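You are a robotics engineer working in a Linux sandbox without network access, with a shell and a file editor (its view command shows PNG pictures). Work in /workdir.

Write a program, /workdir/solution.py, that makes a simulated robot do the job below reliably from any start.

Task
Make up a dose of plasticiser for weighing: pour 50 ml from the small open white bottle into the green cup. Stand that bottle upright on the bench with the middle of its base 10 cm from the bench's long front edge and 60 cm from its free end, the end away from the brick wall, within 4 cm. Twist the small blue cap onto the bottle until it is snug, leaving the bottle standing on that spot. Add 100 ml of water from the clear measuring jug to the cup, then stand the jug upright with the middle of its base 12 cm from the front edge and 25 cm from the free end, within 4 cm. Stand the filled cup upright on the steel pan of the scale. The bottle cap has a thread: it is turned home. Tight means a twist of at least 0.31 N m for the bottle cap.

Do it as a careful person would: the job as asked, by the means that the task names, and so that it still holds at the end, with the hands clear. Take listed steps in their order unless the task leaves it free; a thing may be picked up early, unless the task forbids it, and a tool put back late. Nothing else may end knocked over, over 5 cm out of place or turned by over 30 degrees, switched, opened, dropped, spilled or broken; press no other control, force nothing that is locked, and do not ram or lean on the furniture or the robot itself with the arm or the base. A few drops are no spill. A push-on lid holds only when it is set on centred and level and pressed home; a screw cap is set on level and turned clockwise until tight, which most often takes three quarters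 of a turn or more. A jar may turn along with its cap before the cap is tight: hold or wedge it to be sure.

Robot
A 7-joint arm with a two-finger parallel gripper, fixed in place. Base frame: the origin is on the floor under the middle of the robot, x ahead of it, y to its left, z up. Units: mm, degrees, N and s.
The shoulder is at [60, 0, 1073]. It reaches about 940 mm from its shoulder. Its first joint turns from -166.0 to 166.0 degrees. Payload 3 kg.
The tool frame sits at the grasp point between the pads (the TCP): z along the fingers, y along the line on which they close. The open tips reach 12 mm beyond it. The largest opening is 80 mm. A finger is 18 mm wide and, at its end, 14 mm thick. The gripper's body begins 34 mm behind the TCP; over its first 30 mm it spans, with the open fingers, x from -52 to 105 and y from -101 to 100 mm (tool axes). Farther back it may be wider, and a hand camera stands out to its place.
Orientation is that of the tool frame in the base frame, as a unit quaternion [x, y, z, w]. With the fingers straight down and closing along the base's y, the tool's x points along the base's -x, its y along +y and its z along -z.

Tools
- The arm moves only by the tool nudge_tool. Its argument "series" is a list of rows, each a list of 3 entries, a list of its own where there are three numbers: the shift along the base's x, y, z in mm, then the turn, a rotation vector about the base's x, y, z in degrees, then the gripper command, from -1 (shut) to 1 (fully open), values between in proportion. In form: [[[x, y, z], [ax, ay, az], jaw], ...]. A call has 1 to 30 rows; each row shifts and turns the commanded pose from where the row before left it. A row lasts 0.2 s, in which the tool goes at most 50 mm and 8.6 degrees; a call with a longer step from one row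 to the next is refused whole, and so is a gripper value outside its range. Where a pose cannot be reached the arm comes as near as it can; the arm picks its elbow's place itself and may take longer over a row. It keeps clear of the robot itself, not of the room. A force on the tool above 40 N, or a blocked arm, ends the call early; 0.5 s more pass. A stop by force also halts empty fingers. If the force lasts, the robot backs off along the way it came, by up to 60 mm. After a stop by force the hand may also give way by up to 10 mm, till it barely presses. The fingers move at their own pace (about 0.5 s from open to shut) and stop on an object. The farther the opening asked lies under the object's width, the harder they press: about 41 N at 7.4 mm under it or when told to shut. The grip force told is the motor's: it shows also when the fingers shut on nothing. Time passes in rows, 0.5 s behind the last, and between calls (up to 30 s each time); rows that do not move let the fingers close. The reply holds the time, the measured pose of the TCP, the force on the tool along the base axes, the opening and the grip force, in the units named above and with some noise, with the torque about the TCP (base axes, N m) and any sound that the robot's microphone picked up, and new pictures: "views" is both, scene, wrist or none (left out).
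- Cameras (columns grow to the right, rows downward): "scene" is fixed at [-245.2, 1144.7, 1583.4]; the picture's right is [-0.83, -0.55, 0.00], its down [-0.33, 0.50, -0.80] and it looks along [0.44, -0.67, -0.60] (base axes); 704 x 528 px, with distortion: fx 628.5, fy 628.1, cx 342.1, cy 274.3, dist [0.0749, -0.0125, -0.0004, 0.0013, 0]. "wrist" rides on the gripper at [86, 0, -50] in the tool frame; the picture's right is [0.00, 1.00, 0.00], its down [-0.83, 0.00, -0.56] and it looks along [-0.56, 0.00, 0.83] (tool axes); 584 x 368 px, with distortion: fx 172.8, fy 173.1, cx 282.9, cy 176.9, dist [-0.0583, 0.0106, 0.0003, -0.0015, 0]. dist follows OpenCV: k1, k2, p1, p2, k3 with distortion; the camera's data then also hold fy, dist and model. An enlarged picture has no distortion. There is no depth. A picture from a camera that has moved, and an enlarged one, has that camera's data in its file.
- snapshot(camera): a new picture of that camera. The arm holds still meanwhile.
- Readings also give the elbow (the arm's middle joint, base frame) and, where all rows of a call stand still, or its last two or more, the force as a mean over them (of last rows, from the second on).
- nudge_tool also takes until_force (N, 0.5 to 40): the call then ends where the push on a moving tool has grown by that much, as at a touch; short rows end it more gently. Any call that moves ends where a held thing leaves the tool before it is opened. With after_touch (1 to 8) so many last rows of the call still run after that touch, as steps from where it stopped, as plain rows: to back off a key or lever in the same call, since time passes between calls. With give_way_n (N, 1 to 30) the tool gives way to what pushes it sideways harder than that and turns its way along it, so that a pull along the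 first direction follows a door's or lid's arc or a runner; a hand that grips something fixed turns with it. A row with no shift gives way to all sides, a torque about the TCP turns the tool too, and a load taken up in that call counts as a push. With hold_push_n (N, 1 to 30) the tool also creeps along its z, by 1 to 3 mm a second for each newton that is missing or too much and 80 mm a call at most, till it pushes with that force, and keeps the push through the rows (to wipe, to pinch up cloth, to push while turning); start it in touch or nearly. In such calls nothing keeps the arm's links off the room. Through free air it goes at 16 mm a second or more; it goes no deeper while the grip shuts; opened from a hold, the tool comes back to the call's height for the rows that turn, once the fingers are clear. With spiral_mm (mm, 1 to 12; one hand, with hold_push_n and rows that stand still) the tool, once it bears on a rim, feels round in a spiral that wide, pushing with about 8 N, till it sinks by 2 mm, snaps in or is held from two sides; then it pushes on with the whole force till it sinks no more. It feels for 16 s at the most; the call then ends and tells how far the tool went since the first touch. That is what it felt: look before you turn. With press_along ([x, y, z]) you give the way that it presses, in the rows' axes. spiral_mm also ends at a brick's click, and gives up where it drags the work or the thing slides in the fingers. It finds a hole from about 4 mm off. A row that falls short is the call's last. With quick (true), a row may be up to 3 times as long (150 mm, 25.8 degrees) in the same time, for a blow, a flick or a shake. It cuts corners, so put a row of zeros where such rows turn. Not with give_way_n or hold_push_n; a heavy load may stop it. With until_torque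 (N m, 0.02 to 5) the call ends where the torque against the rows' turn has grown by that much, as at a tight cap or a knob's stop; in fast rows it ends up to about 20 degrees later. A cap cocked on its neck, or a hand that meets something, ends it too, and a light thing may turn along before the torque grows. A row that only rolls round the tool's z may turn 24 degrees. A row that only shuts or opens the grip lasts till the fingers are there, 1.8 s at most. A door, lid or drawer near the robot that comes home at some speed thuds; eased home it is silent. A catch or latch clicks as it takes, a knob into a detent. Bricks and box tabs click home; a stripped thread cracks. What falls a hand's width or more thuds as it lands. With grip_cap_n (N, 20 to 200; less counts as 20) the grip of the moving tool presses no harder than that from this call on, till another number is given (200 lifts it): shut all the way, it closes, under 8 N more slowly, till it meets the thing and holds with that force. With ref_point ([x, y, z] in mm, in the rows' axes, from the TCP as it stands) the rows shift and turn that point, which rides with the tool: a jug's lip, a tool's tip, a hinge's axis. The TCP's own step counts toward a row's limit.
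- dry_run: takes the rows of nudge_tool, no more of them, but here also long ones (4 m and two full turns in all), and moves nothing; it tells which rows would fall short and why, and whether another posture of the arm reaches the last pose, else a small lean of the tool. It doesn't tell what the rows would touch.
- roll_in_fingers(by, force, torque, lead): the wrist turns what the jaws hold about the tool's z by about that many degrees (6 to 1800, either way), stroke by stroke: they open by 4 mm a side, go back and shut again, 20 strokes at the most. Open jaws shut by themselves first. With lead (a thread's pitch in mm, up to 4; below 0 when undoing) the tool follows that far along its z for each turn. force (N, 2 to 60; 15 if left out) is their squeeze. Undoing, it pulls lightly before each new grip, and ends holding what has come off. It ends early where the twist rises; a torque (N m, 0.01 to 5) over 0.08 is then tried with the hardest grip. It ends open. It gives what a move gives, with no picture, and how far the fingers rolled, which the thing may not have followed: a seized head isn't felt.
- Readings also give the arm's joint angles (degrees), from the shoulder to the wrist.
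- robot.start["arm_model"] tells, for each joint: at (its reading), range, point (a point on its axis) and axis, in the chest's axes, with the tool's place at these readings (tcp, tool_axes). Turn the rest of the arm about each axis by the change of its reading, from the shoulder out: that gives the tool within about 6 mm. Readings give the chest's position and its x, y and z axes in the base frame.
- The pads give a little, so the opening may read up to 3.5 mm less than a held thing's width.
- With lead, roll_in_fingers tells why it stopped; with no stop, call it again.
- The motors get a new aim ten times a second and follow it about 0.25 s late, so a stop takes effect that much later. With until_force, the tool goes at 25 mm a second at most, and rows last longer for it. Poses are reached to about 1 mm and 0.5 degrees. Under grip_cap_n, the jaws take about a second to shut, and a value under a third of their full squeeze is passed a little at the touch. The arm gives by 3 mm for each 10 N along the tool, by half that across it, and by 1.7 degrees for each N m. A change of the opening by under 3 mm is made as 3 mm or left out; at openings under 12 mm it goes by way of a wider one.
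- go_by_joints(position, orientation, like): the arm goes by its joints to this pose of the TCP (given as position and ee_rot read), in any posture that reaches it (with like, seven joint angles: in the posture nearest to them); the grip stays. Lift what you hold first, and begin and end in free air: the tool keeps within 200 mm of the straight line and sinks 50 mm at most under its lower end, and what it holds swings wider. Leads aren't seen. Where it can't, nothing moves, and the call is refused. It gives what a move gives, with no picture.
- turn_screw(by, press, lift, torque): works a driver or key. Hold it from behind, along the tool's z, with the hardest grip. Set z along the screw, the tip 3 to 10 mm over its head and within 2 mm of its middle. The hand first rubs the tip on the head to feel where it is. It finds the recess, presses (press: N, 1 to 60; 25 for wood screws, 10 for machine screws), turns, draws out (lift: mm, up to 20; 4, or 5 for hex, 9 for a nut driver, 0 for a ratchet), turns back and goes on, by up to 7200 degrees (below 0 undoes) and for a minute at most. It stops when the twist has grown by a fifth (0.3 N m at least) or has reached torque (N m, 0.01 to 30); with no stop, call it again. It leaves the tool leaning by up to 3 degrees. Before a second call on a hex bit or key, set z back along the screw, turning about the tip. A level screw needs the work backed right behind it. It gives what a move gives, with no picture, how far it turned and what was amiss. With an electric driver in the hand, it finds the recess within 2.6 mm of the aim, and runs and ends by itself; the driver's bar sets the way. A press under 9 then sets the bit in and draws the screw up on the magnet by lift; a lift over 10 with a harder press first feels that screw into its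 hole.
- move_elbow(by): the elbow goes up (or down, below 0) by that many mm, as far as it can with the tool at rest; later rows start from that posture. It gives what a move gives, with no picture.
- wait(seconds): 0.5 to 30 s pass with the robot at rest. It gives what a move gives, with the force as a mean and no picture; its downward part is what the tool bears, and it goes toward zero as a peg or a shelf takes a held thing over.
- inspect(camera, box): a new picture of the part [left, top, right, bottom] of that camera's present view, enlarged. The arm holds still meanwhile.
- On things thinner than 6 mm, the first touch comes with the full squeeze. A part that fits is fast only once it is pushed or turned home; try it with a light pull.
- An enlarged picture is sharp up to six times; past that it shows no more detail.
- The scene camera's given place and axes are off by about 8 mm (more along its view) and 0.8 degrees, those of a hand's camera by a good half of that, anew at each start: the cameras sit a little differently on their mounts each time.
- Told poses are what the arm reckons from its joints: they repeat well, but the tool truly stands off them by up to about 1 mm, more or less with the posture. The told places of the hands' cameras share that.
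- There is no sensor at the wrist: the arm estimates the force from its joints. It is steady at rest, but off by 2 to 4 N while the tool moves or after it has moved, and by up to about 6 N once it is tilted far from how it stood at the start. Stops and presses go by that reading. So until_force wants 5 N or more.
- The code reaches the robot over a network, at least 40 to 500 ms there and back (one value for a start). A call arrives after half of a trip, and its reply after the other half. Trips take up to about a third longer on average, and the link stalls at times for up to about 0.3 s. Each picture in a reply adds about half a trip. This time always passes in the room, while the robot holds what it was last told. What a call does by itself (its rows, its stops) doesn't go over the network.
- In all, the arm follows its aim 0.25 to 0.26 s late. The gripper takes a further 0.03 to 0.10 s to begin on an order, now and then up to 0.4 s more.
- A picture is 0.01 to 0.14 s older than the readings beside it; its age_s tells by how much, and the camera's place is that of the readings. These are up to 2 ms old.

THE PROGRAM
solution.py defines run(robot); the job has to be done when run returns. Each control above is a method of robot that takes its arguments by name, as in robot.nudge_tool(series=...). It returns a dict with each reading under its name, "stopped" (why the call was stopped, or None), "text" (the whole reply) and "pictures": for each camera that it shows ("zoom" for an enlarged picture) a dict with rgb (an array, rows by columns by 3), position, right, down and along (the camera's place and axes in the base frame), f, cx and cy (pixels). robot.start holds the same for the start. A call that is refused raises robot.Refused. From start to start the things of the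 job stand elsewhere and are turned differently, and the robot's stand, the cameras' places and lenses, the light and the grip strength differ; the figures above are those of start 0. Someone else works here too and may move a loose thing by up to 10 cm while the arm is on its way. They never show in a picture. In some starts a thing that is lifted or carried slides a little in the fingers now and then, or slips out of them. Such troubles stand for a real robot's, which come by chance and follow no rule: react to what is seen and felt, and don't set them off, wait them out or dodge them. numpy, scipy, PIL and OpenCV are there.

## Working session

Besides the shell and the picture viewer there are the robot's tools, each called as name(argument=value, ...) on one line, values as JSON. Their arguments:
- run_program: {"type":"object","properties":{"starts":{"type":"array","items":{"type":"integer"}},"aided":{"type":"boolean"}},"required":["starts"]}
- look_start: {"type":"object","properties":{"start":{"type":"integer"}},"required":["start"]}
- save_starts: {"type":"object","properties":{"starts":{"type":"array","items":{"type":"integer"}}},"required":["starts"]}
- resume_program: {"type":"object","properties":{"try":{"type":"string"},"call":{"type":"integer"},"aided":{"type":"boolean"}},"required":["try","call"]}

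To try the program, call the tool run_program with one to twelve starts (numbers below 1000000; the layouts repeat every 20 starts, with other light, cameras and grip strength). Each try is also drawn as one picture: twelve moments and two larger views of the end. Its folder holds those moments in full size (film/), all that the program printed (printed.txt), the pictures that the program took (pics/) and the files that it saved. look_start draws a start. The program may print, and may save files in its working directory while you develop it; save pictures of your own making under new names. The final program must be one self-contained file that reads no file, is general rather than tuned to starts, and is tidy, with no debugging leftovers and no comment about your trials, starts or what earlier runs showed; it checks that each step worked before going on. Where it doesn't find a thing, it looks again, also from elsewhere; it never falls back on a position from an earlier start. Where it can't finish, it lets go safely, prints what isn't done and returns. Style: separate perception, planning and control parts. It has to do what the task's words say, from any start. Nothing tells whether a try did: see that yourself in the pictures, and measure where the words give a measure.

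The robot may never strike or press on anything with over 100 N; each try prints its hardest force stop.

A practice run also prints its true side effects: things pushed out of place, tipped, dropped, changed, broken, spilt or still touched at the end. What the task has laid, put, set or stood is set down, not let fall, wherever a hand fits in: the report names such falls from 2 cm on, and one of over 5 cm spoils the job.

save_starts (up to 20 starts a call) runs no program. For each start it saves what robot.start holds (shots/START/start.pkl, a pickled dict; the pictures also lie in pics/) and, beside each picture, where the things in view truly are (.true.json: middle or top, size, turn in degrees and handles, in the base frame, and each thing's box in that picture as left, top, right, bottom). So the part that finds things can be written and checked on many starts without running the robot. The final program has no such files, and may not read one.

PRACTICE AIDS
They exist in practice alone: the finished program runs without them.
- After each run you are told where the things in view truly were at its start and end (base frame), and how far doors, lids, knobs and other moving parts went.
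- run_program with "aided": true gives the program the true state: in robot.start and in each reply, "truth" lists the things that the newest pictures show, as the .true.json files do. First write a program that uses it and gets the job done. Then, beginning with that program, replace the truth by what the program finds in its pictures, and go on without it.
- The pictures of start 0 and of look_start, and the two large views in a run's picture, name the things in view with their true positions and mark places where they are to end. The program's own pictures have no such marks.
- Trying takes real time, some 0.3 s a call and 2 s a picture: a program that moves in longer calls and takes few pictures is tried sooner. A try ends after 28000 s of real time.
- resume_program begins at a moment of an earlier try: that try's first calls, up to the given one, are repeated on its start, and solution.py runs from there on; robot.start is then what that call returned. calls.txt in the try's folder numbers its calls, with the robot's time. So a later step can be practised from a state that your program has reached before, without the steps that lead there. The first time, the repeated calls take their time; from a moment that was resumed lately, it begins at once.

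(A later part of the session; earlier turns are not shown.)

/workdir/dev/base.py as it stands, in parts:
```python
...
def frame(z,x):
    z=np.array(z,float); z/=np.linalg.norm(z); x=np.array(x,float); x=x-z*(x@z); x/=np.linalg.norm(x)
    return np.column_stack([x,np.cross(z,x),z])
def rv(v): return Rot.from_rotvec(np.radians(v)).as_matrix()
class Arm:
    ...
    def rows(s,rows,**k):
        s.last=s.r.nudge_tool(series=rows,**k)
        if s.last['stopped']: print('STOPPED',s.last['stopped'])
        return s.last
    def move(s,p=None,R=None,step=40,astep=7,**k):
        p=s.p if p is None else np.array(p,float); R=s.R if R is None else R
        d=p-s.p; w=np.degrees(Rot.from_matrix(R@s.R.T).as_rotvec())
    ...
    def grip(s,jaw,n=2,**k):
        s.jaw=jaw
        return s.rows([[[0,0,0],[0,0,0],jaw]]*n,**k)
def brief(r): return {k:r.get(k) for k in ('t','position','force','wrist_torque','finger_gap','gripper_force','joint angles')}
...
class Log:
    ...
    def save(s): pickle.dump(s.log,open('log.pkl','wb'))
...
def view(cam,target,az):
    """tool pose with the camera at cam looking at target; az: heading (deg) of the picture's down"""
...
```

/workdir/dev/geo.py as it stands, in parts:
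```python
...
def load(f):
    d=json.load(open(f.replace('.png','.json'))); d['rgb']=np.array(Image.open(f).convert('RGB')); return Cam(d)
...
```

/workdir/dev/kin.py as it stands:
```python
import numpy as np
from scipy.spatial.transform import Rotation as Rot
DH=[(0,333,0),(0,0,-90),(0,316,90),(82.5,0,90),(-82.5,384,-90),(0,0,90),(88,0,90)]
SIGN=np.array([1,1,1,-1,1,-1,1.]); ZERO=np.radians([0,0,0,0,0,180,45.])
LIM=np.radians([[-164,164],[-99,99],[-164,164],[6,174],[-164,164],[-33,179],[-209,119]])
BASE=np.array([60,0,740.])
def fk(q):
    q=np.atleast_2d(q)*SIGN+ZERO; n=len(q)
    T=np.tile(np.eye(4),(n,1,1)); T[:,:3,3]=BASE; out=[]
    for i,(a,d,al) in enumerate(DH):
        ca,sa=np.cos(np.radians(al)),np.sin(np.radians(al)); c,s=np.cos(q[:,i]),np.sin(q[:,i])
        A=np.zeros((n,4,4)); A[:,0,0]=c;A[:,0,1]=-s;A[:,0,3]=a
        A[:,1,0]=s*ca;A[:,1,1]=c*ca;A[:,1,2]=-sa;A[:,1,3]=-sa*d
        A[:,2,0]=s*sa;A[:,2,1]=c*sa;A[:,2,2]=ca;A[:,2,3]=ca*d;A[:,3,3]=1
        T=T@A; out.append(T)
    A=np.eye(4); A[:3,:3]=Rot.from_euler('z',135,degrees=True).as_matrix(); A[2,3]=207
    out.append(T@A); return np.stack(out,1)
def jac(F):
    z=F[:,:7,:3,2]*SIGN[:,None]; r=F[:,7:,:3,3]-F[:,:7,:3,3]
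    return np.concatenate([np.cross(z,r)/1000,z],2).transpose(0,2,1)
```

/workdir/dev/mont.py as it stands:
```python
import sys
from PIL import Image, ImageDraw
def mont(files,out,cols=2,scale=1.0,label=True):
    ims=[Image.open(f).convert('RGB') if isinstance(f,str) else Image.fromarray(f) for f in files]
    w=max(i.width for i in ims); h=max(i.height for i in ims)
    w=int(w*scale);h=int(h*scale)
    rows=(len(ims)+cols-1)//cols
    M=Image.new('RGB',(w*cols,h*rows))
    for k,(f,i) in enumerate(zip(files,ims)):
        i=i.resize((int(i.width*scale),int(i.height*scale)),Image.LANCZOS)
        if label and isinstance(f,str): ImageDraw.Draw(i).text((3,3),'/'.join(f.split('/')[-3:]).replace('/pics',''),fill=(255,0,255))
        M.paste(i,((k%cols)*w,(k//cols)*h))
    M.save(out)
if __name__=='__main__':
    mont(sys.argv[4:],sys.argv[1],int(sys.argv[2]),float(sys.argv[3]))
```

View /tmp/m.png

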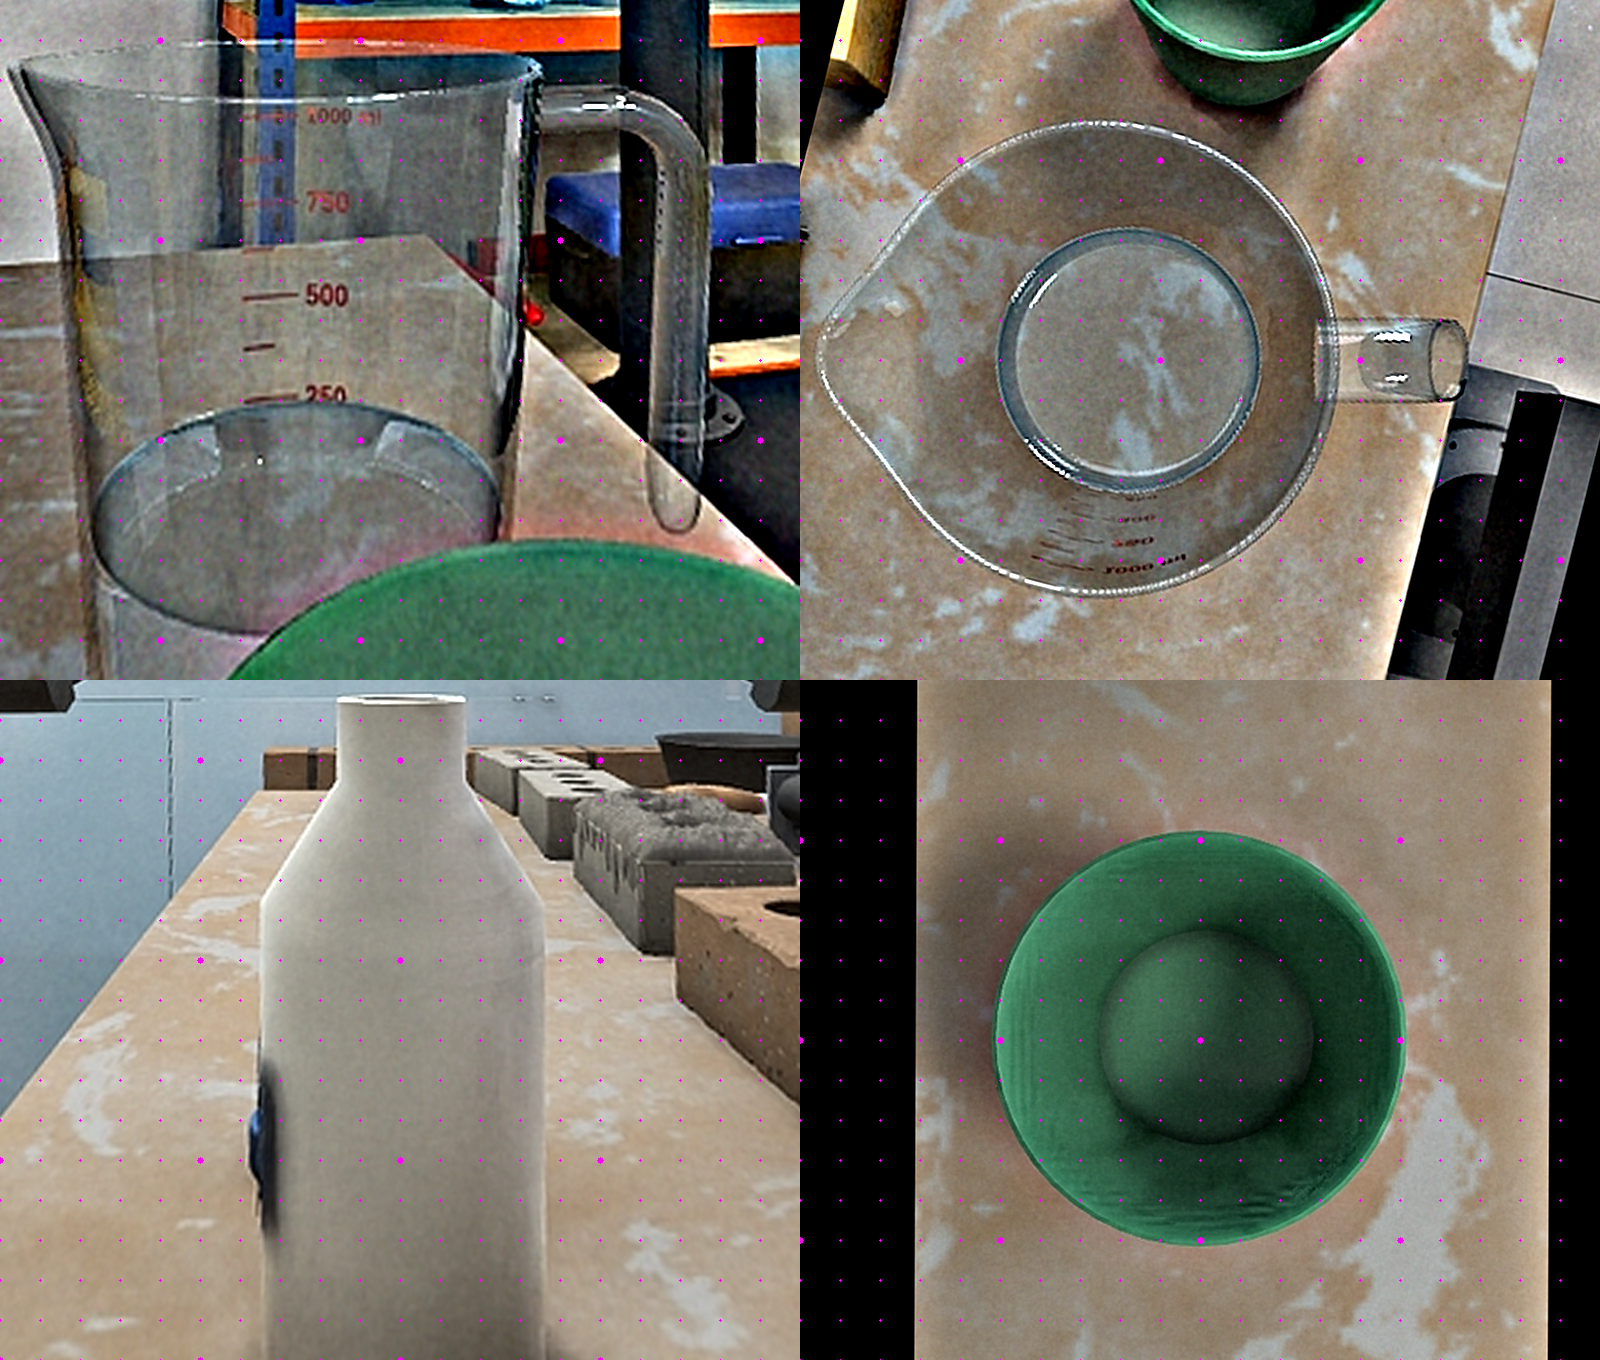

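```bash
cd /workdir; cat >> dev/base.py <<'EOF'
def hd(az): return np.array([np.cos(np.radians(az)),np.sin(np.radians(az)),0])
UP=np.array([0,0,1.])
def tool(az,pitch):
    """fingers along heading az, pitch deg below level, camera on top/front"""
    c,s=np.cos(np.radians(pitch)),np.sin(np.radians(pitch))
    return frame(c*hd(az)-s*UP, s*hd(az)+c*UP)
EOF
cat > solution.py <<'EOF'
import sys,os
sys.path.insert(0,'/workdir/dev')
from base import *
def run(robot):
    robot=Log(robot)
    try: go(robot)
    finally: robot.save()
def go(robot):
    a=Arm(robot)
    def mf(s=0.5):
        r=robot.wait(seconds=s); a.last=r; return r['mean force'][2]
    B=np.array([561,460,850.]); C=np.array([280,440,935.])
    az=50; R=tool(az,12); g=B+85*UP-7*hd(az)
    a.move(g-70*hd(az)+130*UP,R); r=a.move(g-70*hd(az),R,views='both'); print(brief(r))
    r=a.move(g,R,step=10,views='both'); print(brief(r),mf())
    r=a.grip(-1); print(brief(r),mf())
    off=a.R.T@(B-a.p); Rb=a.R.T
    r=a.move(a.p+120*UP,step=20,views='both'); print(brief(r),mf()); print(r['truth'])
    az2=135
    def pp(th,h=20):
        Rw=rv(np.cross(UP,hd(az2))*th)@rv(UP*(az2-az)); Rt=Rw@Rb.T
        lip=Rw@(165*UP+16*hd(az)); 
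        base=C+h*UP-15*hd(az2)-lip
        return base-Rt@off,Rt
    r=a.move(*pp(30,120)); print(brief(r))
    r=a.move(*pp(50,60),views='both'); print(brief(r))
    for th in range(56,92,2):
        r=a.move(*pp(th,25)); t0=r['t']
        f=[mf() for i in range(4)]
        print(th,r['force'],f,round(a.last['t']-t0,1),r['joint angles'])
        if f[-1]-f[0]>0.015:
            print([mf() for i in range(8)])
            r=robot.snapshot(camera='wrist'); print([t for t in r['truth'] if 'bottle' in t['name'] or 'cup' in t['name']])
            robot.inspect(camera='scene',box=[220,170,400,340])
            hit=locals().get('hit',0)+1
            if hit>=3: break
    r=a.move(*pp(50,60),views='both'); print(brief(r))
    r=a.move(*pp(0,200),views='both'); print(brief(r))
    G=np.array([410,400,850.]); az3=70
    Rt=rv(UP*(az3-az))@Rb.T
    a.move(G+100*UP-Rt@off,Rt); a.move(G+8*UP-Rt@off,Rt,step=20)
    r=a.move(G-5*UP-Rt@off,Rt,step=2,until_force=6); print(brief(r),r['text'])
    a.grip(1); a.move(a.p-70*hd(az3),step=15); a.move(a.p+200*UP)
    p,R=view(np.array([280,440,1100.]),[280,440,850],90); a.move(p+50*UP,R); a.move(p,R,views='both')
    robot.inspect(camera='wrist',box=[213,133,353,221])
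    # weigh the cup
    R=tool(0,90); g=C+50*hd(-90)-15*UP
    R=tool(180,90)
    a.move(g+100*UP,R); a.grip(-0.2); r=a.move(g,R,step=10,views='both'); print(brief(r))
    r=a.grip(-1,n=4); print(brief(r))
    r=a.move(g+170*UP,R,step=20,views='both'); print(brief(r),[t for t in r['truth'] if 'cup' in t['name']])
    g=np.array([140,830-50,955+70.])
    r=a.move(g+50*UP,R,step=30); print(brief(r)); a.move(g+8*UP,R,step=20); r=a.move(g-8*UP,R,step=2,until_force=6); print(r['text'])
    a.grip(-0.2); r=a.move(a.p+80*UP,views='both')
    r=a.move([140,600,1200],tool(90,30),views='both'); print(brief(r),r['truth'])
    robot.inspect(camera='wrist',box=[140,0,430,180])
EOF
sed -i 's/    for th in range(56,92,2):/    hit=0\n    for th in range(56,92,2):/; s/hit=locals().get(.hit.,0)+1/hit+=1/' solution.py
```

```text
(no output)
```

run_program(starts=[0], aided=true)

```text
start 0: the program ran to its end; ended at 153 s after 123 calls; force stops 0; side effects: none; picture: runs/004_start0/film.png
truly, at the start (base frame, mm): plasticiser bottle middle [561.0, 460.0, 932.0], turned -5.0 degrees; mixing cup middle [280.0, 440.0, 893.0], turned 0.0 degrees; front of the bench top [700.0, 440.0, 850.0], turned 0.0 degrees; measuring jug middle [128.0, 434.0, 922.0], turned -76.0 degrees; bench scale pan top [140.0, 880.0, 955.0], turned 0.0 degrees
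truly, at the end (base frame, mm): plasticiser bottle middle [569.0, 462.0, 932.0], turned 5.0 degrees; mixing cup middle [141.0, 817.0, 998.0], turned -1.0 degrees; front of the bench top [700.0, 440.0, 850.0], turned 0.0 degrees; measuring jug middle [128.0, 434.0, 922.0], turned -76.0 degrees; bench scale pan top [140.0, 880.0, 955.0], turned 0.0 degrees; bench scale tare button middle [200.0, 716.0, 914.0], slid to -0.0 (shut 0.0, open 2.0); scrubbing brush middle [97.0, 620.0, 892.0], turned 2.0 degrees; masonry sponge middle [270.0, 620.0, 873.0]; bench scale middle [140.0, 860.0, 1060.0], turned 0.0 degrees; mortar dropping middle [400.0, 620.0, 861.0], turned 100.0 degrees; wire brush middle [-115.0, 735.0, 870.0], turned 93.0 degrees
truly, parts that move: bench scale tare button slides from 0 (shut) to 2 (open) mm: -0 at the start, -0 to -0 on the way, -0 at the end; power isolator turns from -90 (shut) to 0 (open) degrees: 0 at the start, 0 to 0 on the way, 0 at the end; start button slides from 0 (shut) to 5 (open) mm: -0 at the start, -0 to -0 on the way, -0 at the end; mortar pump slides from 0 (shut) to 35 (open) mm: -0 at the start, -0 to -0 on the way, -0 at the end
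ne, as far along as the tool got
t: 146.4
position: [140.6, 779.5, 1035.6]
ee_rot: [0.003, 1.0, 0.004, 0.0]
force: [0.3, 0.7, 2.2]
wrist_torque: [-0.09, -0.1, -0.03]
finger_gap: 1.9
gripper_force: 40.5
joint angles: [68.0, 60.9, 44.7, 37.9, -37.9, 89.8, 94.0]
elbow: [120.0, 303.9, 1176.0]
joints allow a turn about the tool's z of: [20.0, -300.0]
chest position: [0.1, 0.1, 1072.7]
chest axes: [[1.0, 0.0, 0.0], [0.0, 1.0, 0.0], [0.0, 0.0, 1.0]]
stopped in row 4: the force on the tool changed by as much as was asked; the commanded pose now lies on the row's line, as far along as the tool got
{'t': 152.8, 'position': [140.2, 598.8, 1200.2], 'force': [-1.7, 4.4, -2.5], 'wrist_torque': [0.0, -0.24, -0.34], 'finger_gap': 31.8, 'gripper_force': 0.0, 'joint angles': [32.2, -15.5, 53.1, 127.2, 86.5, 10.9, 101.4]} [{'name': 'plasticiser bottle', 'centre': [569.0, 462.0, 932.0], 'size': [70.0, 70.0, 165.0], 'yaw': 5.0, 'tilt': 0, 'foot_top_z': [850.0, 1015.0]}, {'name': 'mixing cup', 'centre': [141.0, 817.0, 998.0], 'size': [104.0, 101.0, 85.0], 'yaw': -1.0, 'tilt': 0, 'foot_top_z': [955.0, 1040.0]}, {'name': 'front of the bench', 'top': [700.0, 440.0, 850.0], 'size': [1680.0, 220.0], 'yaw': 0.0}, {'name': 'measuring jug', 'centre': [128.0, 434.0, 922.0], 'size': [173.0, 120.0, 145.0], 'yaw': -76.0, 'tilt': 0, 'foot_top_z': [850.0, 995.0], 'handles': [[148.0, 356.0, 930.0]]}, {'name': 'bench scale pan', 'top': [140.0, 880.0, 955.0], 'size': [296.0, 220.0], 'yaw': 0.0}, {'name': 'bench scale tare button', 'centre': [200.0, 716.0, 914.0], 'handles': [[200.0, 716.0, 916.0]], 'moves': 'slides', 'axis': [0.0, 0.51, -0.86], 'now': -0.0, 'shut_open': [0.0, 2.0]}, {'name': 'scrubbing brush', 'centre': [97.0, 620.0, 892.0], 'size': [163.0, 63.0, 84.0], 'yaw': 2.0, 'tilt': 0, 'foot_top_z': [850.0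, 934.0], 'handles': [[87.0, 620.0, 925.0]]}, {'name': 'masonry sponge', 'centre': [270.0, 620.0, 873.0], 'corners': [[329.0, 660.0, 877.0], [207.0, 653.0, 877.0], [211.0, 580.0, 877.0], [333.0, 587.0, 877.0]], 'top_z': 895.0}, {'name': 'bench scale', 'centre': [140.0, 860.0, 1060.0], 'size': [320.0, 360.0, 420.0], 'yaw': 0.0, 'tilt': 0, 'foot_top_z': [850.0, 1270.0]}, {'name': 'mortar dropping', 'centre': [400.0, 620.0, 861.0], 'size': [39.0, 30.0, 23.0], 'yaw': 100.0, 'tilt': 0, 'foot_top_z': [850.0, 873.0]}, {'name': 'wire brush', 'centre': [-115.0, 735.0, 870.0], 'size': [266.0, 30.0, 40.0], 'yaw': 93.0, 'tilt': 0, 'foot_top_z': [850.0, 890.0], 'handles': [[-111.0, 659.0, 883.0]]}]
```

```bash
cd /workdir; cut -c1-260 runs/004_start0/printed.txt | head -30; P=runs/004_start0/pics; ls $P | grep png | tr '\n' ' '; python3 dev/mont.py /tmp/m.png 3 0.7 $(ls $P/*.png | sed -n 3,8p)
```

```text
{'t': 8.3, 'position': [513.2, 399.0, 945.8], 'force': [-0.2, 3.8, -0.9], 'wrist_torque': [-0.07, -0.03, -0.32], 'finger_gap': 80.1, 'gripper_force': 0.1, 'joint angles': [8.5, 15.5, 29.7, 135.4, 163.5, 46.3, 1.3]}
{'t': 10.0, 'position': [536.0, 426.0, 940.6], 'force': [-0.7, 1.5, -0.1], 'wrist_torque': [0.0, -0.03, -0.34], 'finger_gap': 80.1, 'gripper_force': 0.1, 'joint angles': [18.5, 19.8, 21.0, 128.4, 163.9, 44.5, 2.3]} -0.24
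{'t': 12.5, 'position': [536.2, 426.0, 940.6], 'force': [-1.0, 2.2, -0.3], 'wrist_torque': [-0.05, -0.06, -0.32], 'finger_gap': 0.0, 'gripper_force': 31.6, 'joint angles': [18.5, 19.8, 21.0, 128.4, 163.8, 44.5, 2.3]} -0.36
{'t': 15.4, 'position': [536.7, 425.8, 1060.1], 'force': [-1.5, 1.5, -2.5], 'wrist_torque': [0.18, -0.19, -0.28], 'finger_gap': 0.0, 'gripper_force': 31.8, 'joint angles': [17.7, 5.8, 23.2, 126.1, 160.3, 30.4, 13.0]} -2.5
[{'name': 'plasticiser bottle', 'centre': [569.0, 462.0, 932.0], 'size': [70.0, 70.0, 165.0], 'yaw': 5.0, 'tilt': 0, 'foot_top_z': [850.0, 1015.0]}, {'name': 'mixing cup', 'centre': [280.0, 440.0, 893.0], 'size': [104.0, 101.0, 85.0], 'yaw': 0.0, 'tilt': 0, 'f
{'t': 19.8, 'position': [354.3, 368.9, 1020.2], 'force': [-2.1, 3.6, -1.8], 'wrist_torque': [-0.01, -0.07, -0.04], 'finger_gap': 0.0, 'gripper_force': 31.5, 'joint angles': [13.8, -2.9, 21.6, 134.2, 51.5, 71.2, 52.0]}
{'t': 21.0, 'position': [359.4, 365.3, 991.7], 'force': [-0.6, 1.9, 0.0], 'wrist_torque': [-0.21, -0.07, 0.05], 'finger_gap': 0.0, 'gripper_force': 31.6, 'joint angles': [16.1, -4.7, 25.9, 137.0, 37.0, 56.7, 63.4]}
56 [-0.5, 2.0, 0.1] [0.04, 0.04, 0.03, 0.03] 4.3 [16.9, -3.3, 27.8, 139.1, 31.4, 49.4, 67.5]
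58 [-0.2, 1.4, -1.4] [-1.39, -1.38, -1.38, -1.38] 4.3 [17.0, -3.7, 28.1, 139.0, 29.6, 49.5, 69.3]
60 [0.0, 1.8, -1.9] [-1.97, -1.96, -1.96, -1.97] 4.3 [17.1, -4.2, 28.6, 138.7, 26.6, 49.7, 72.2]
62 [-1.3, 1.8, -0.4] [-0.34, -0.34, -0.34, -0.34] 4.3 [17.3, -5.3, 29.1, 139.2, 25.1, 48.9, 74.0]
64 [-1.4, 2.0, -0.9] [-1.03, -1.02, -1.02, -1.02] 4.3 [17.3, -5.4, 29.7, 138.7, 22.2, 49.3, 76.7]
66 [-1.8, 1.5, -0.8] [-0.73, -0.73, -0.74, -0.74] 4.3 [17.4, -6.3, 30.2, 139.0, 20.5, 48.8, 78.5]
68 [-2.0, 1.5, -0.6] [-0.57, -0.57, -0.55, -0.53] 4.4 [17.3, -6.3, 30.7, 138.4, 17.7, 49.4, 81.1]
[-0.53, -0.53, -0.53, -0.54, -0.54, -0.53, -0.52, -0.53]
[{'name': 'plasticiser bottle', 'centre': [569.0, 462.0, 932.0], 'size': [70.0, 70.0, 165.0], 'yaw': 5.0, 'tilt': 0, 'foot_top_z': [850.0, 1015.0]}, {'name': 'mixing cup', 'centre': [280.0, 440.0, 893.0], 'size': [104.0, 101.0, 85.0], 'yaw': 0.0, 'tilt': 0, 'f
70 [-0.7, 2.4, 0.5] [0.41, 0.39, 0.38, 0.37] 4.3 [17.4, -7.1, 31.4, 138.5, 15.5, 49.4, 83.0]
72 [-0.1, 0.8, 0.3] [0.3, 0.3, 0.29, 0.28] 4.3 [17.4, -7.4, 32.0, 138.4, 13.5, 49.4, 85.1]
74 [-0.3, 1.2, 0.5] [0.71, 0.72, 0.72, 0.73] 4.3 [17.4, -8.2, 32.7, 138.3, 11.1, 49.8, 87.9]
[0.75, 0.74, 0.72, 0.71, 0.71, 0.72, 0.71, 0.7]
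[{'name': 'plasticiser bottle', 'centre': [569.0, 462.0, 932.0], 'size': [70.0, 70.0, 165.0], 'yaw': 5.0, 'tilt': 0, 'foot_top_z': [850.0, 1015.0]}, {'name': 'mixing cup', 'centre': [280.0, 440.0, 893.0], 'size': [104.0, 101.0, 85.0], 'yaw': 0.0, 'tilt': 0, 'f
76 [-0.5, 0.9, 0.9] [0.96, 0.96, 0.96, 0.94] 4.3 [17.2, -7.9, 33.4, 137.5, 8.6, 50.6, 89.7]
78 [-1.2, 0.5, 1.0] [1.58, 1.64, 1.64, 1.65] 4.3 [17.1, -8.3, 34.2, 137.4, 5.9, 51.1, 92.3]
[1.67, 1.66, 1.67, 1.67, 1.69, 1.68, 1.7, 1.7]
[{'name': 'plasticiser bottle', 'centre': [569.0, 462.0, 932.0], 'size': [70.0, 70.0, 165.0], 'yaw': 5.0, 'tilt': 0, 'foot_top_z': [850.0, 1015.0]}, {'name': 'mixing cup', 'centre': [280.0, 440.0, 893.0], 'size': [104.0, 101.0, 85.0], 'yaw': 0.0, 'tilt': 0, 'f
{'t': 110.5, 'position': [358.8, 365.8, 991.7], 'force': [-2.2, 2.0, -0.9], 'wrist_torque': [-0.23, -0.26, -0.07], 'finger_gap': 0.0, 'gripper_force': 31.3, 'joint angles': [17.2, -4.9, 24.8, 137.2, 37.2, 56.3, 63.3]}
{'t': 112.8, 'position': [333.2, 390.0, 1060.2], 'force': [-3.8, 3.0, -3.3], 'wrist_torque': [0.28, -0.05, -0.45], 'finger_gap': 0.0, 'gripper_force': 31.8, 'joint angles': [12.9, 3.4, 17.8, 132.5, 69.8, 91.3, 42.4]}
{'t': 119.1, 'position': [397.7, 358.4, 935.9], 'force': [-1.6, 3.7, -0.9], 'wrist_torque': [0.14, -0.14, -0.37], 'finger_gap': 0.0, 'gripper_force': 32.2, 'joint angles': [14.1, 2.7, 22.3, 154.7, 139.4, 59.1, 14.2]} t: 119.1
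position: [397.7, 358.4, 935.9]
ee_rot: [0.632, 0.454, 0.509, -0.367]
000_scene.png 000_wrist.png 002_scene.png 002_wrist.png 003_scene.png 003_wrist.png 007_scene.png 007_wrist.png 010_scene.png 010_wrist.png 062_wrist.png 063_zoom.png 092_wrist.png 093_zoom.png 115_wrist.png 116_zoom.png 117_scene.png 117_wrist.png 118_scene.png 118_wrist.png 128_scene.png 128_wrist.png 129_zoom.png 132_scene.png 132_wrist.png 134_scene.png 134_wrist.png 140_scene.png 140_wrist.png 141_scene.png 141_wrist.png 142_zoom.png 
```

View /tmp/m.png

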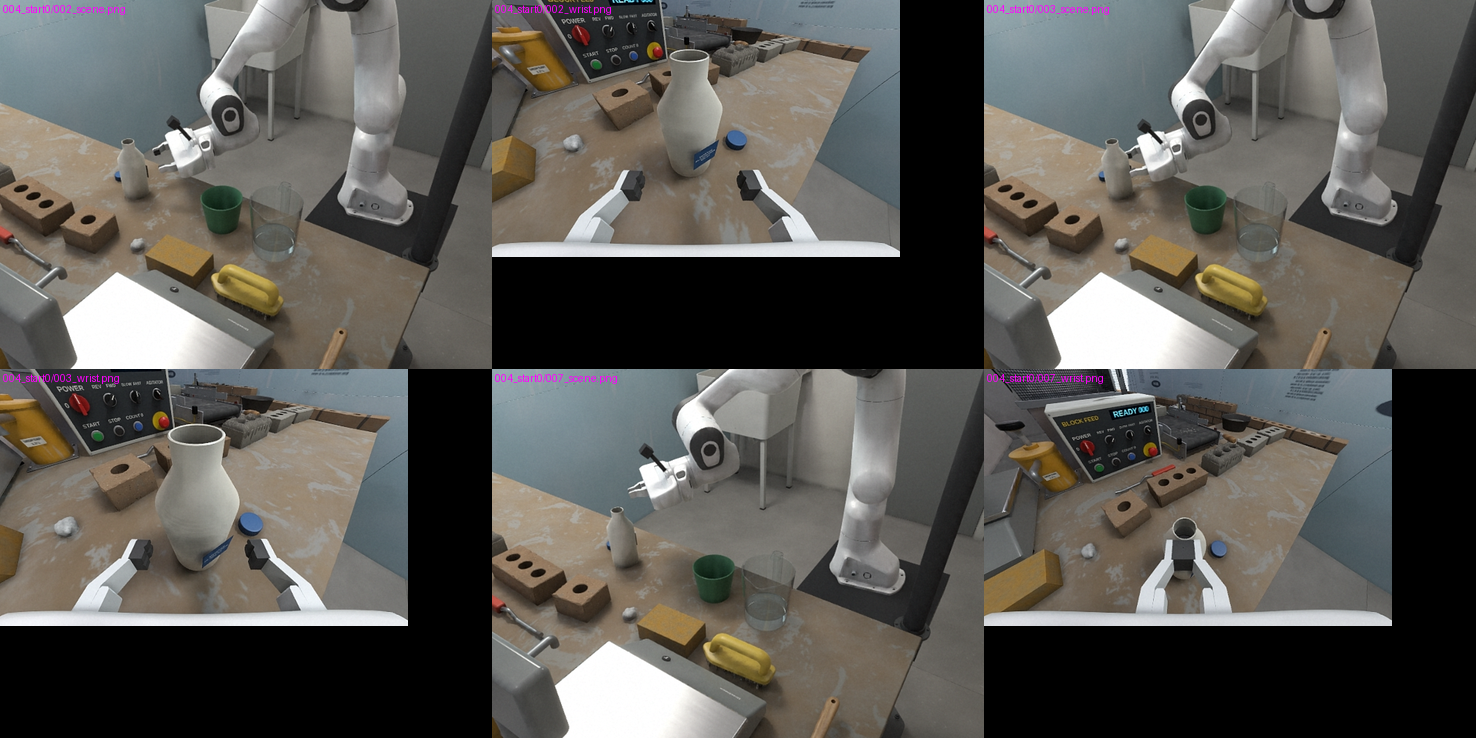

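```bash
cd /workdir; cat > /tmp/ns.py <<'EOF'
import sys; sys.path.insert(0,'/workdir/dev')
from kin import *; import pickle
np.set_printoptions(precision=1,suppress=True,linewidth=200)
def step(q,p,R,k=0,q0=None):
    for it in range(4):
        F=fk(q); J=jac(F)[0]; e=np.r_[(p-F[0,7,:3,3])/1000,Rot.from_matrix(R@F[0,7,:3,:3].T).as_rotvec()]
        q=q+np.linalg.pinv(J)@e
    return q
for run in ('003','004'):
  L=pickle.load(open(f'runs/{run}_start0/log.pkl','rb'))
  prev=L[0][2]
  for n,k,r in L[1:]:
    if n=='nudge_tool' and 'out of reach' not in r['text'] and not r['stopped']:
        q=np.radians(prev['joint angles']); F=fk(q)[0,7]; p=F[:3,3].copy(); R=F[:3,:3]
        for d,w,j in k['series']:
            for _ in range(2):
                p=p+np.array(d)/2; R=Rot.from_rotvec(np.radians(w)/2).as_matrix()@R; q=step(q,p,R)
        J=jac(fk(q))[0]; nv=np.linalg.svd(J)[2][-1]; nv*=np.sign(nv[2])
        dq=np.array(r['joint angles'])-np.degrees(q)
        if len(k['series'])>1 : print(len(k['series']),np.array(r['joint angles']),'null',(nv@dq).round(1),'per row',(nv@dq/len(k['series'])).round(2),(nv*10), 'mid', (nv@(np.degrees(LIM.mean(1))-r['joint angles'])).round())
    if 'joint angles' in r: prev=r
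EOF
python3 /tmp/ns.py; python3 -c "
import pickle
L=pickle.load(open('/workdir/runs/004_start0/log.pkl','rb'))
print(L[3][2]['text'])"
```

```text
6 [ 35.4  23.8   4.6  79.8  20.  103.1  39.7] null 1.3 per row 0.22 [-5.9  0.1  7.5  0.2 -2.4 -0.7  1.6] mid 10.0
13 [ 47.3  29.1  16.8  71.9 -23.7 110.9 -27.8] null 0.7 per row 0.05 [-5.4  0.8  7.6 -0.3 -2.8  1.   1.8] mid -4.0
13 [ 41.1 -11.9  18.4 131.8 -35.9  46.9 -98.2] null 0.7 per row 0.06 [-7.1 -0.5  6.7  0.2  1.8 -0.8 -1.2] mid 13.0
4 [ 47.7 -16.5  28.5 140.9 -34.1  50.  -82.5] null 0.3 per row 0.07 [-6.8 -1.1  6.5  0.3  2.5 -1.2 -1.8] mid 10.0
5 [ 59.9 -23.5  36.  136.2 -22.4  67.  -77. ] null -2.6 per row -0.53 [-6.6 -2.1  5.7  0.3  3.2 -1.2 -2.6] mid 11.0
6 [  61.   -14.3    9.6  122.7    1.8   70.7 -125.5] null 0.1 per row 0.01 [-7.2 -0.3  6.6 -0.   1.7  0.1 -1.4] mid 26.0
5 [  55.4    9.2    2.6  111.6   22.3   84.4 -142.5] null 1.2 per row 0.25 [-6.8  0.   7.2  0.1 -0.9 -0.4  0.8] mid 46.0
5 [  59.9  -14.2   10.3  122.6    1.9   70.7 -125.4] null 1.1 per row 0.22 [-7.2 -0.3  6.6 -0.   1.7  0.  -1.4] mid 25.0
16 [ 60.9  10.4  24.5  98.4  -6.3 106.2  -3.2] null 1.2 per row 0.07 [-6.7  0.5  7.3 -0.  -0.9  0.1  1. ] mid 17.0
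13 [ 52.3 -10.5   9.9 125.5  31.9  83.9  53. ] null -4.3 per row -0.33 [-7.2 -0.3  6.8 -0.1  1.   0.7 -0.9] mid 36.0
8 [ 38.3  23.8   0.9  79.6  21.1 103.6  38.7] null 2.4 per row 0.3 [-5.9 -0.1  7.5  0.2 -2.3 -0.8  1.6] mid 16.0
5 [45.3 11.2  0.4 92.9  4.1 77.  44.8] null 0.6 per row 0.11 [-6.6 -0.   7.3  0.  -1.4 -0.1  0.9] mid 22.0
6 [ 52.1   3.3   1.7 126.3 -42.2  37.3  82.6] null 0.9 per row 0.15 [-7.   0.   7.1 -0.1 -0.5  0.2  0.3] mid 30.0
6 [44.4 11.1  1.5 93.2  3.7 76.8 44.6] null 1.1 per row 0.18 [-6.6  0.   7.3  0.  -1.4 -0.1  0.9] mid 20.0
13 [ 77.9  46.2  16.5  31.3 -13.  116.9  -3.6] null 4970.8 per row 382.37 [ 1.1  4.9  4.7 -0.2 -0.4 -0.8  7.2] mid -68.0
21 [ 41.   -0.7  -0.4 132.9 162.2  31.1  13.3] null 2.6 per row 0.13 [-7.1  0.   7.1  0.  -0.   0.   0.1] mid 29.0
2 [ 18.5  19.8  21.  128.4 163.8  44.5   2.3] null 0.0 per row 0.0 [-6.8  0.9  6.8 -0.2 -0.  -0.6 -2.4] mid 7.0
6 [ 17.7   5.8  23.2 126.1 160.3  30.4  13. ] null -0.1 per row -0.02 [-7.   0.3  7.1 -0.1  0.2 -0.2 -0.9] mid -3.0
13 [ 13.8  -2.9  21.6 134.2  51.5  71.2  52. ] null -0.5 per row -0.03 [-7.1 -0.1  7.  -0.   0.3  0.3 -0.2] mid -5.0
3 [ 16.1  -4.7  25.9 137.   37.   56.7  63.4] null -0.1 per row -0.05 [-7.1 -0.3  7.  -0.1  0.7  0.4 -0.5] mid -3.0
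5 [ 17.2  -4.9  24.8 137.2  37.2  56.3  63.3] null 0.1 per row 0.02 [-7.1 -0.3  7.  -0.1  0.7  0.4 -0.5] mid -2.0
8 [ 12.9   3.4  17.8 132.5  69.8  91.3  42.4] null 0.0 per row 0.0 [-7.   0.1  7.1  0.  -0.2 -0.4  0.1] mid -2.0
10 [ 16.4 -16.2  22.9 155.4 134.3  50.6  33.4] null -0.5 per row -0.05 [-6.9 -0.9  6.9  0.3  0.2  1.4  1.5] mid -19.0
5 [ 14.3   0.5  22.6 154.9 140.   58.3  16.3] null -0.3 per row -0.07 [-7.1  0.   7.1 -0.  -0.  -0.  -0. ] mid -5.0
7 [ 14.1   2.7  22.3 154.7 139.4  59.1  14.2] null -0.0 per row -0.0 [-7.1  0.2  7.  -0.  -0.1 -0.3 -0.3] mid -3.0
2 [ 14.1   2.7  22.3 154.7 139.4  59.1  14.2] null 0.0 per row 0.0 [-7.1  0.1  7.  -0.  -0.1 -0.2 -0.3] mid -3.0
5 [ 10.3  -5.2  18.3 165.  132.2  64.9  16.2] null -0.1 per row -0.02 [-7.  -0.2  7.1  0.1  0.2  0.5  0.4] mid -11.0
6 [ 16.2 -42.1  16.7 163.5 114.7  49.6  58.4] null 0.7 per row 0.12 [-6.7 -1.5  5.7  0.5  0.8  4.   2. ] mid -28.0
23 [ 10.6 -20.5  48.4 141.   18.8  54.5  45.8] null 1.2 per row 0.05 [-6.2 -2.3  5.9 -0.2  3.6  0.9 -2.8] mid -5.0
2 [ 10.7 -20.7  48.5 141.2  19.   54.1  46.1] null -0.0 per row -0.01 [-6.2 -2.4  5.8 -0.2  3.7  1.  -2.8] mid -5.0
11 [  4.4  -4.   56.8 146.8   5.8  35.8  56.3] null -0.9 per row -0.08 [-6.8 -0.7  7.  -0.   1.5  0.1 -1.1] mid -26.0
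4 [  4.9  -4.7  56.4 147.1   8.   34.9  54.4] null -0.1 per row -0.01 [-6.9 -0.7  7.  -0.   1.5  0.1 -1.1] mid -27.0
9 [ 10.6 -26.2  45.6 134.4  19.   66.7  45.3] null 1.2 per row 0.13 [-6.4 -2.6  5.4 -0.3  3.7  1.2 -3. ] mid -3.0
3 [ 69.3  62.1  44.5  34.9 -38.1  91.3  93.1] null -2.5 per row -0.83 [-1.6  1.9  7.  -0.6 -6.4  1.4  1.1] mid -78.0
2 [ 69.3  61.8  44.2  35.5 -38.2  91.   93.5] null 0.0 per row 0.01 [-1.8  1.9  7.  -0.6 -6.3  1.4  1.2] mid -77.0
15 [ 32.2 -15.5  53.1 127.2  86.5  10.9 101.4] null -8194.9 per row -546.32 [-3.  -1.4  6.9  0.3 -5.9  1.3  2.2] mid -3.0
t: 10.0
position: [536.0, 426.0, 940.6]
ee_rot: [0.701, 0.335, 0.567, -0.275]
force: [-0.7, 1.5, -0.1]
wrist_torque: [0.0, -0.03, -0.34]
finger_gap: 80.1
gripper_force: 0.1
joint angles: [18.5, 19.8, 21.0, 128.4, 163.9, 44.5, 2.3]
elbow: [220.9, 85.0, 1343.9]
out of reach, approached as far as the arm can: row 5 (row 5: joint 5 at its end (1 is at the shoulder); short by 9.0 mm and 1.0 degrees)
joints allow a turn about the tool's z of: [120.0, -220.0]
chest position: [0.1, 0.1, 1072.7]
chest axes: [[1.0, 0.0, 0.0], [0.0, 1.0, 0.0], [0.0, 0.0, 1.0]]
```

```bash
cd /workdir; sed -i 's/az=50; R=tool/az=85; R=tool/; s/az3=70/az3=100/' solution.py; sed -i 's/if f\[-1\]-f\[0\]>0.015:/if f[-1]-f[0]>0.035:/' solution.py; sed -i 's/range(56,92,2)/range(56,90,2)/' solution.py; sed -i 's/r=a.move(\[140,600,1200\],tool(90,30)/r=a.move([140,700,1200],tool(110,30)/' solution.py
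python3 - <<'EOF'
s=open('/workdir/dev/base.py').read()
s=s.replace("        if s.last['stopped']: print('STOPPED',s.last['stopped'])\n","        if s.last['stopped']: print('STOPPED',s.last['stopped'])\n        if 'out of reach' in s.last['text']: print('SHORT',[l for l in s.last['text'].split('\\n') if 'out of reach' in l])\n")
open('/workdir/dev/base.py','w').write(s)
EOF
```

```text
(no output)
```

run_program(starts=[0], aided=true)

```text
start 0: the program ran to its end; ended at 149 s after 118 calls; force stops 0; side effects: none; picture: runs/005_start0/film.png
truly, at the start (base frame, mm): plasticiser bottle middle [561.0, 460.0, 932.0], turned -5.0 degrees; mixing cup middle [280.0, 440.0, 893.0], turned 0.0 degrees; front of the bench top [700.0, 440.0, 850.0], turned 0.0 degrees; measuring jug middle [128.0, 434.0, 922.0], turned -76.0 degrees; bench scale pan top [140.0, 880.0, 955.0], turned 0.0 degrees
truly, at the end (base frame, mm): plasticiser bottle middle [407.0, 411.0, 932.0], turned 10.0 degrees; mixing cup middle [139.0, 818.0, 998.0], turned -16.0 degrees; front of the bench top [700.0, 440.0, 850.0], turned 0.0 degrees; measuring jug middle [128.0, 434.0, 922.0], turned -76.0 degrees; bench scale pan top [140.0, 880.0, 955.0], turned 0.0 degrees; bench scale middle [140.0, 860.0, 1060.0], turned 0.0 degrees; scrubbing brush middle [97.0, 620.0, 892.0], turned 2.0 degrees; masonry sponge middle [270.0, 620.0, 873.0]; mortar pump middle [365.0, 985.0, 1054.0], slid to -0.0 (shut 0.0, open 35.0); spray bottle trigger middle [-147.0, 980.0, 1075.0], turned to -0.0 degrees (shut 0.0, open 20.0); wire brush middle [-115.0, 735.0, 870.0], turned 93.0 degrees; mortar dropping middle [400.0, 620.0, 861.0], turned 100.0 degrees
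truly, parts that move: belt direction switch turns from -40 (shut) to 40 (open) degrees: 40 at the start, 40 to 40 on the way, 40 at the end; stop button slides from 0 (shut) to 5 (open) mm: -0 at the start, -0 to -0 on the way, -0 at the end; power isolator turns from -90 (shut) to 0 (open) degrees: 0 at the start, 0 to 0 on the way, 0 at the end; start button slides from 0 (shut) to 5 (open) mm: -0 at the start, -0 to -0 on the way, -0 at the end; bench scale tare button slides from 0 (shut) to 2 (open) mm: -0 at the start, -0 to -0 on the way, -0 at the end; belt speed dial turns from -60 (shut) to 60 (open) degrees: 0 at the start, 0 to 0 on the way, 0 at the end; mortar pump slides from 0 (shut) to 35 (open) mm: -0 at the start, -0 to -0 on the way, -0 at the end; spray bottle trigger turns from 0 (shut) to 20 (open) degrees: -0 at the start, -0 to -0 on the way, -0 at the end
hest position: [0.1, -0.0, 1072.7]
chest axes: [[1.0, 0.0, 0.0], [0.0, 1.0, 0.0001], [0.0, -0.0001, 1.0]]
stopped in row 4: the force on the tool changed by as much as was asked; the commanded pose now lies on the row's line, as far along as the tool got
SHORT ['out of reach, approached as far as the arm can: row 1 (row 1: the arm is stretched; short by 25.0 mm and 0.0 degrees)']
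{'t': 148.5, 'position': [140.3, 700.4, 1200.0], 'force': [-2.0, 2.9, -3.2], 'wrist_torque': [0.06, -0.17, -0.18], 'finger_gap': 31.6, 'gripper_force': 0.0, 'joint angles': [65.3, 6.6, 18.7, 108.3, 68.1, 22.9, 97.5]} [{'name': 'plasticiser bottle', 'centre': [407.0, 411.0, 932.0], 'size': [70.0, 70.0, 165.0], 'yaw': 10.0, 'tilt': 0, 'foot_top_z': [850.0, 1015.0]}, {'name': 'mixing cup', 'centre': [139.0, 818.0, 998.0], 'size': [104.0, 101.0, 85.0], 'yaw': -16.0, 'tilt': 0, 'foot_top_z': [955.0, 1040.0]}, {'name': 'front of the bench', 'top': [700.0, 440.0, 850.0], 'size': [1680.0, 220.0], 'yaw': 0.0}, {'name': 'measuring jug', 'centre': [128.0, 434.0, 922.0], 'size': [173.0, 120.0, 145.0], 'yaw': -76.0, 'tilt': 0, 'foot_top_z': [850.0, 995.0], 'handles': [[148.0, 356.0, 930.0]]}, {'name': 'bench scale pan', 'top': [140.0, 880.0, 955.0], 'size': [296.0, 220.0], 'yaw': 0.0}, {'name': 'bench scale', 'centre': [140.0, 860.0, 1060.0], 'size': [320.0, 360.0, 420.0], 'yaw': 0.0, 'tilt': 0, 'foot_top_z': [850.0, 1270.0]}, {'name': 'scrubbing brush', 'centre': [97.0, 620.0, 892.0], 'size': [163.0, 63.0, 84.0], 'yaw': 2.0, 'tilt': 0, 'foot_top_z': [850.0, 934.0], 'handles': [[87.0, 620.0, 925.0]]}, {'name': 'masonry sponge', 'centre': [270.0, 620.0, 873.0], 'corners': [[329.0, 660.0, 877.0], [207.0, 653.0, 877.0], [211.0, 580.0, 877.0], [333.0, 587.0, 877.0]], 'top_z': 895.0}, {'name': 'mortar pump', 'centre': [365.0, 985.0, 1054.0], 'handles': [[365.0, 985.0, 1076.0]], 'moves': 'slides', 'axis': [0.0, 0.0, -1.0], 'now': -0.0, 'shut_open': [0.0, 35.0]}, {'name': 'spray bottle trigger', 'centre': [-147.0, 980.0, 1075.0], 'handles': [[-154.0, 980.0, 1070.0]], 'moves': 'turns', 'axis': [0.0, -1.0, 0.0], 'pivot': [-143.0, 980.0, 1098.0], 'now': -0.0, 'shut_open': [0.0, 20.0]}, {'name':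 'wire brush', 'centre': [-115.0, 735.0, 870.0], 'size': [266.0, 30.0, 40.0], 'yaw': 93.0, 'tilt': 0, 'foot_top_z': [850.0, 890.0], 'handles': [[-111.0, 659.0, 883.0]]}, {'name': 'mortar dropping', 'centre': [400.0, 620.0, 861.0], 'size': [39.0, 30.0, 23.0], 'yaw': 100.0, 'tilt': 0, 'foot_top_z': [850.0, 873.0]}]
```

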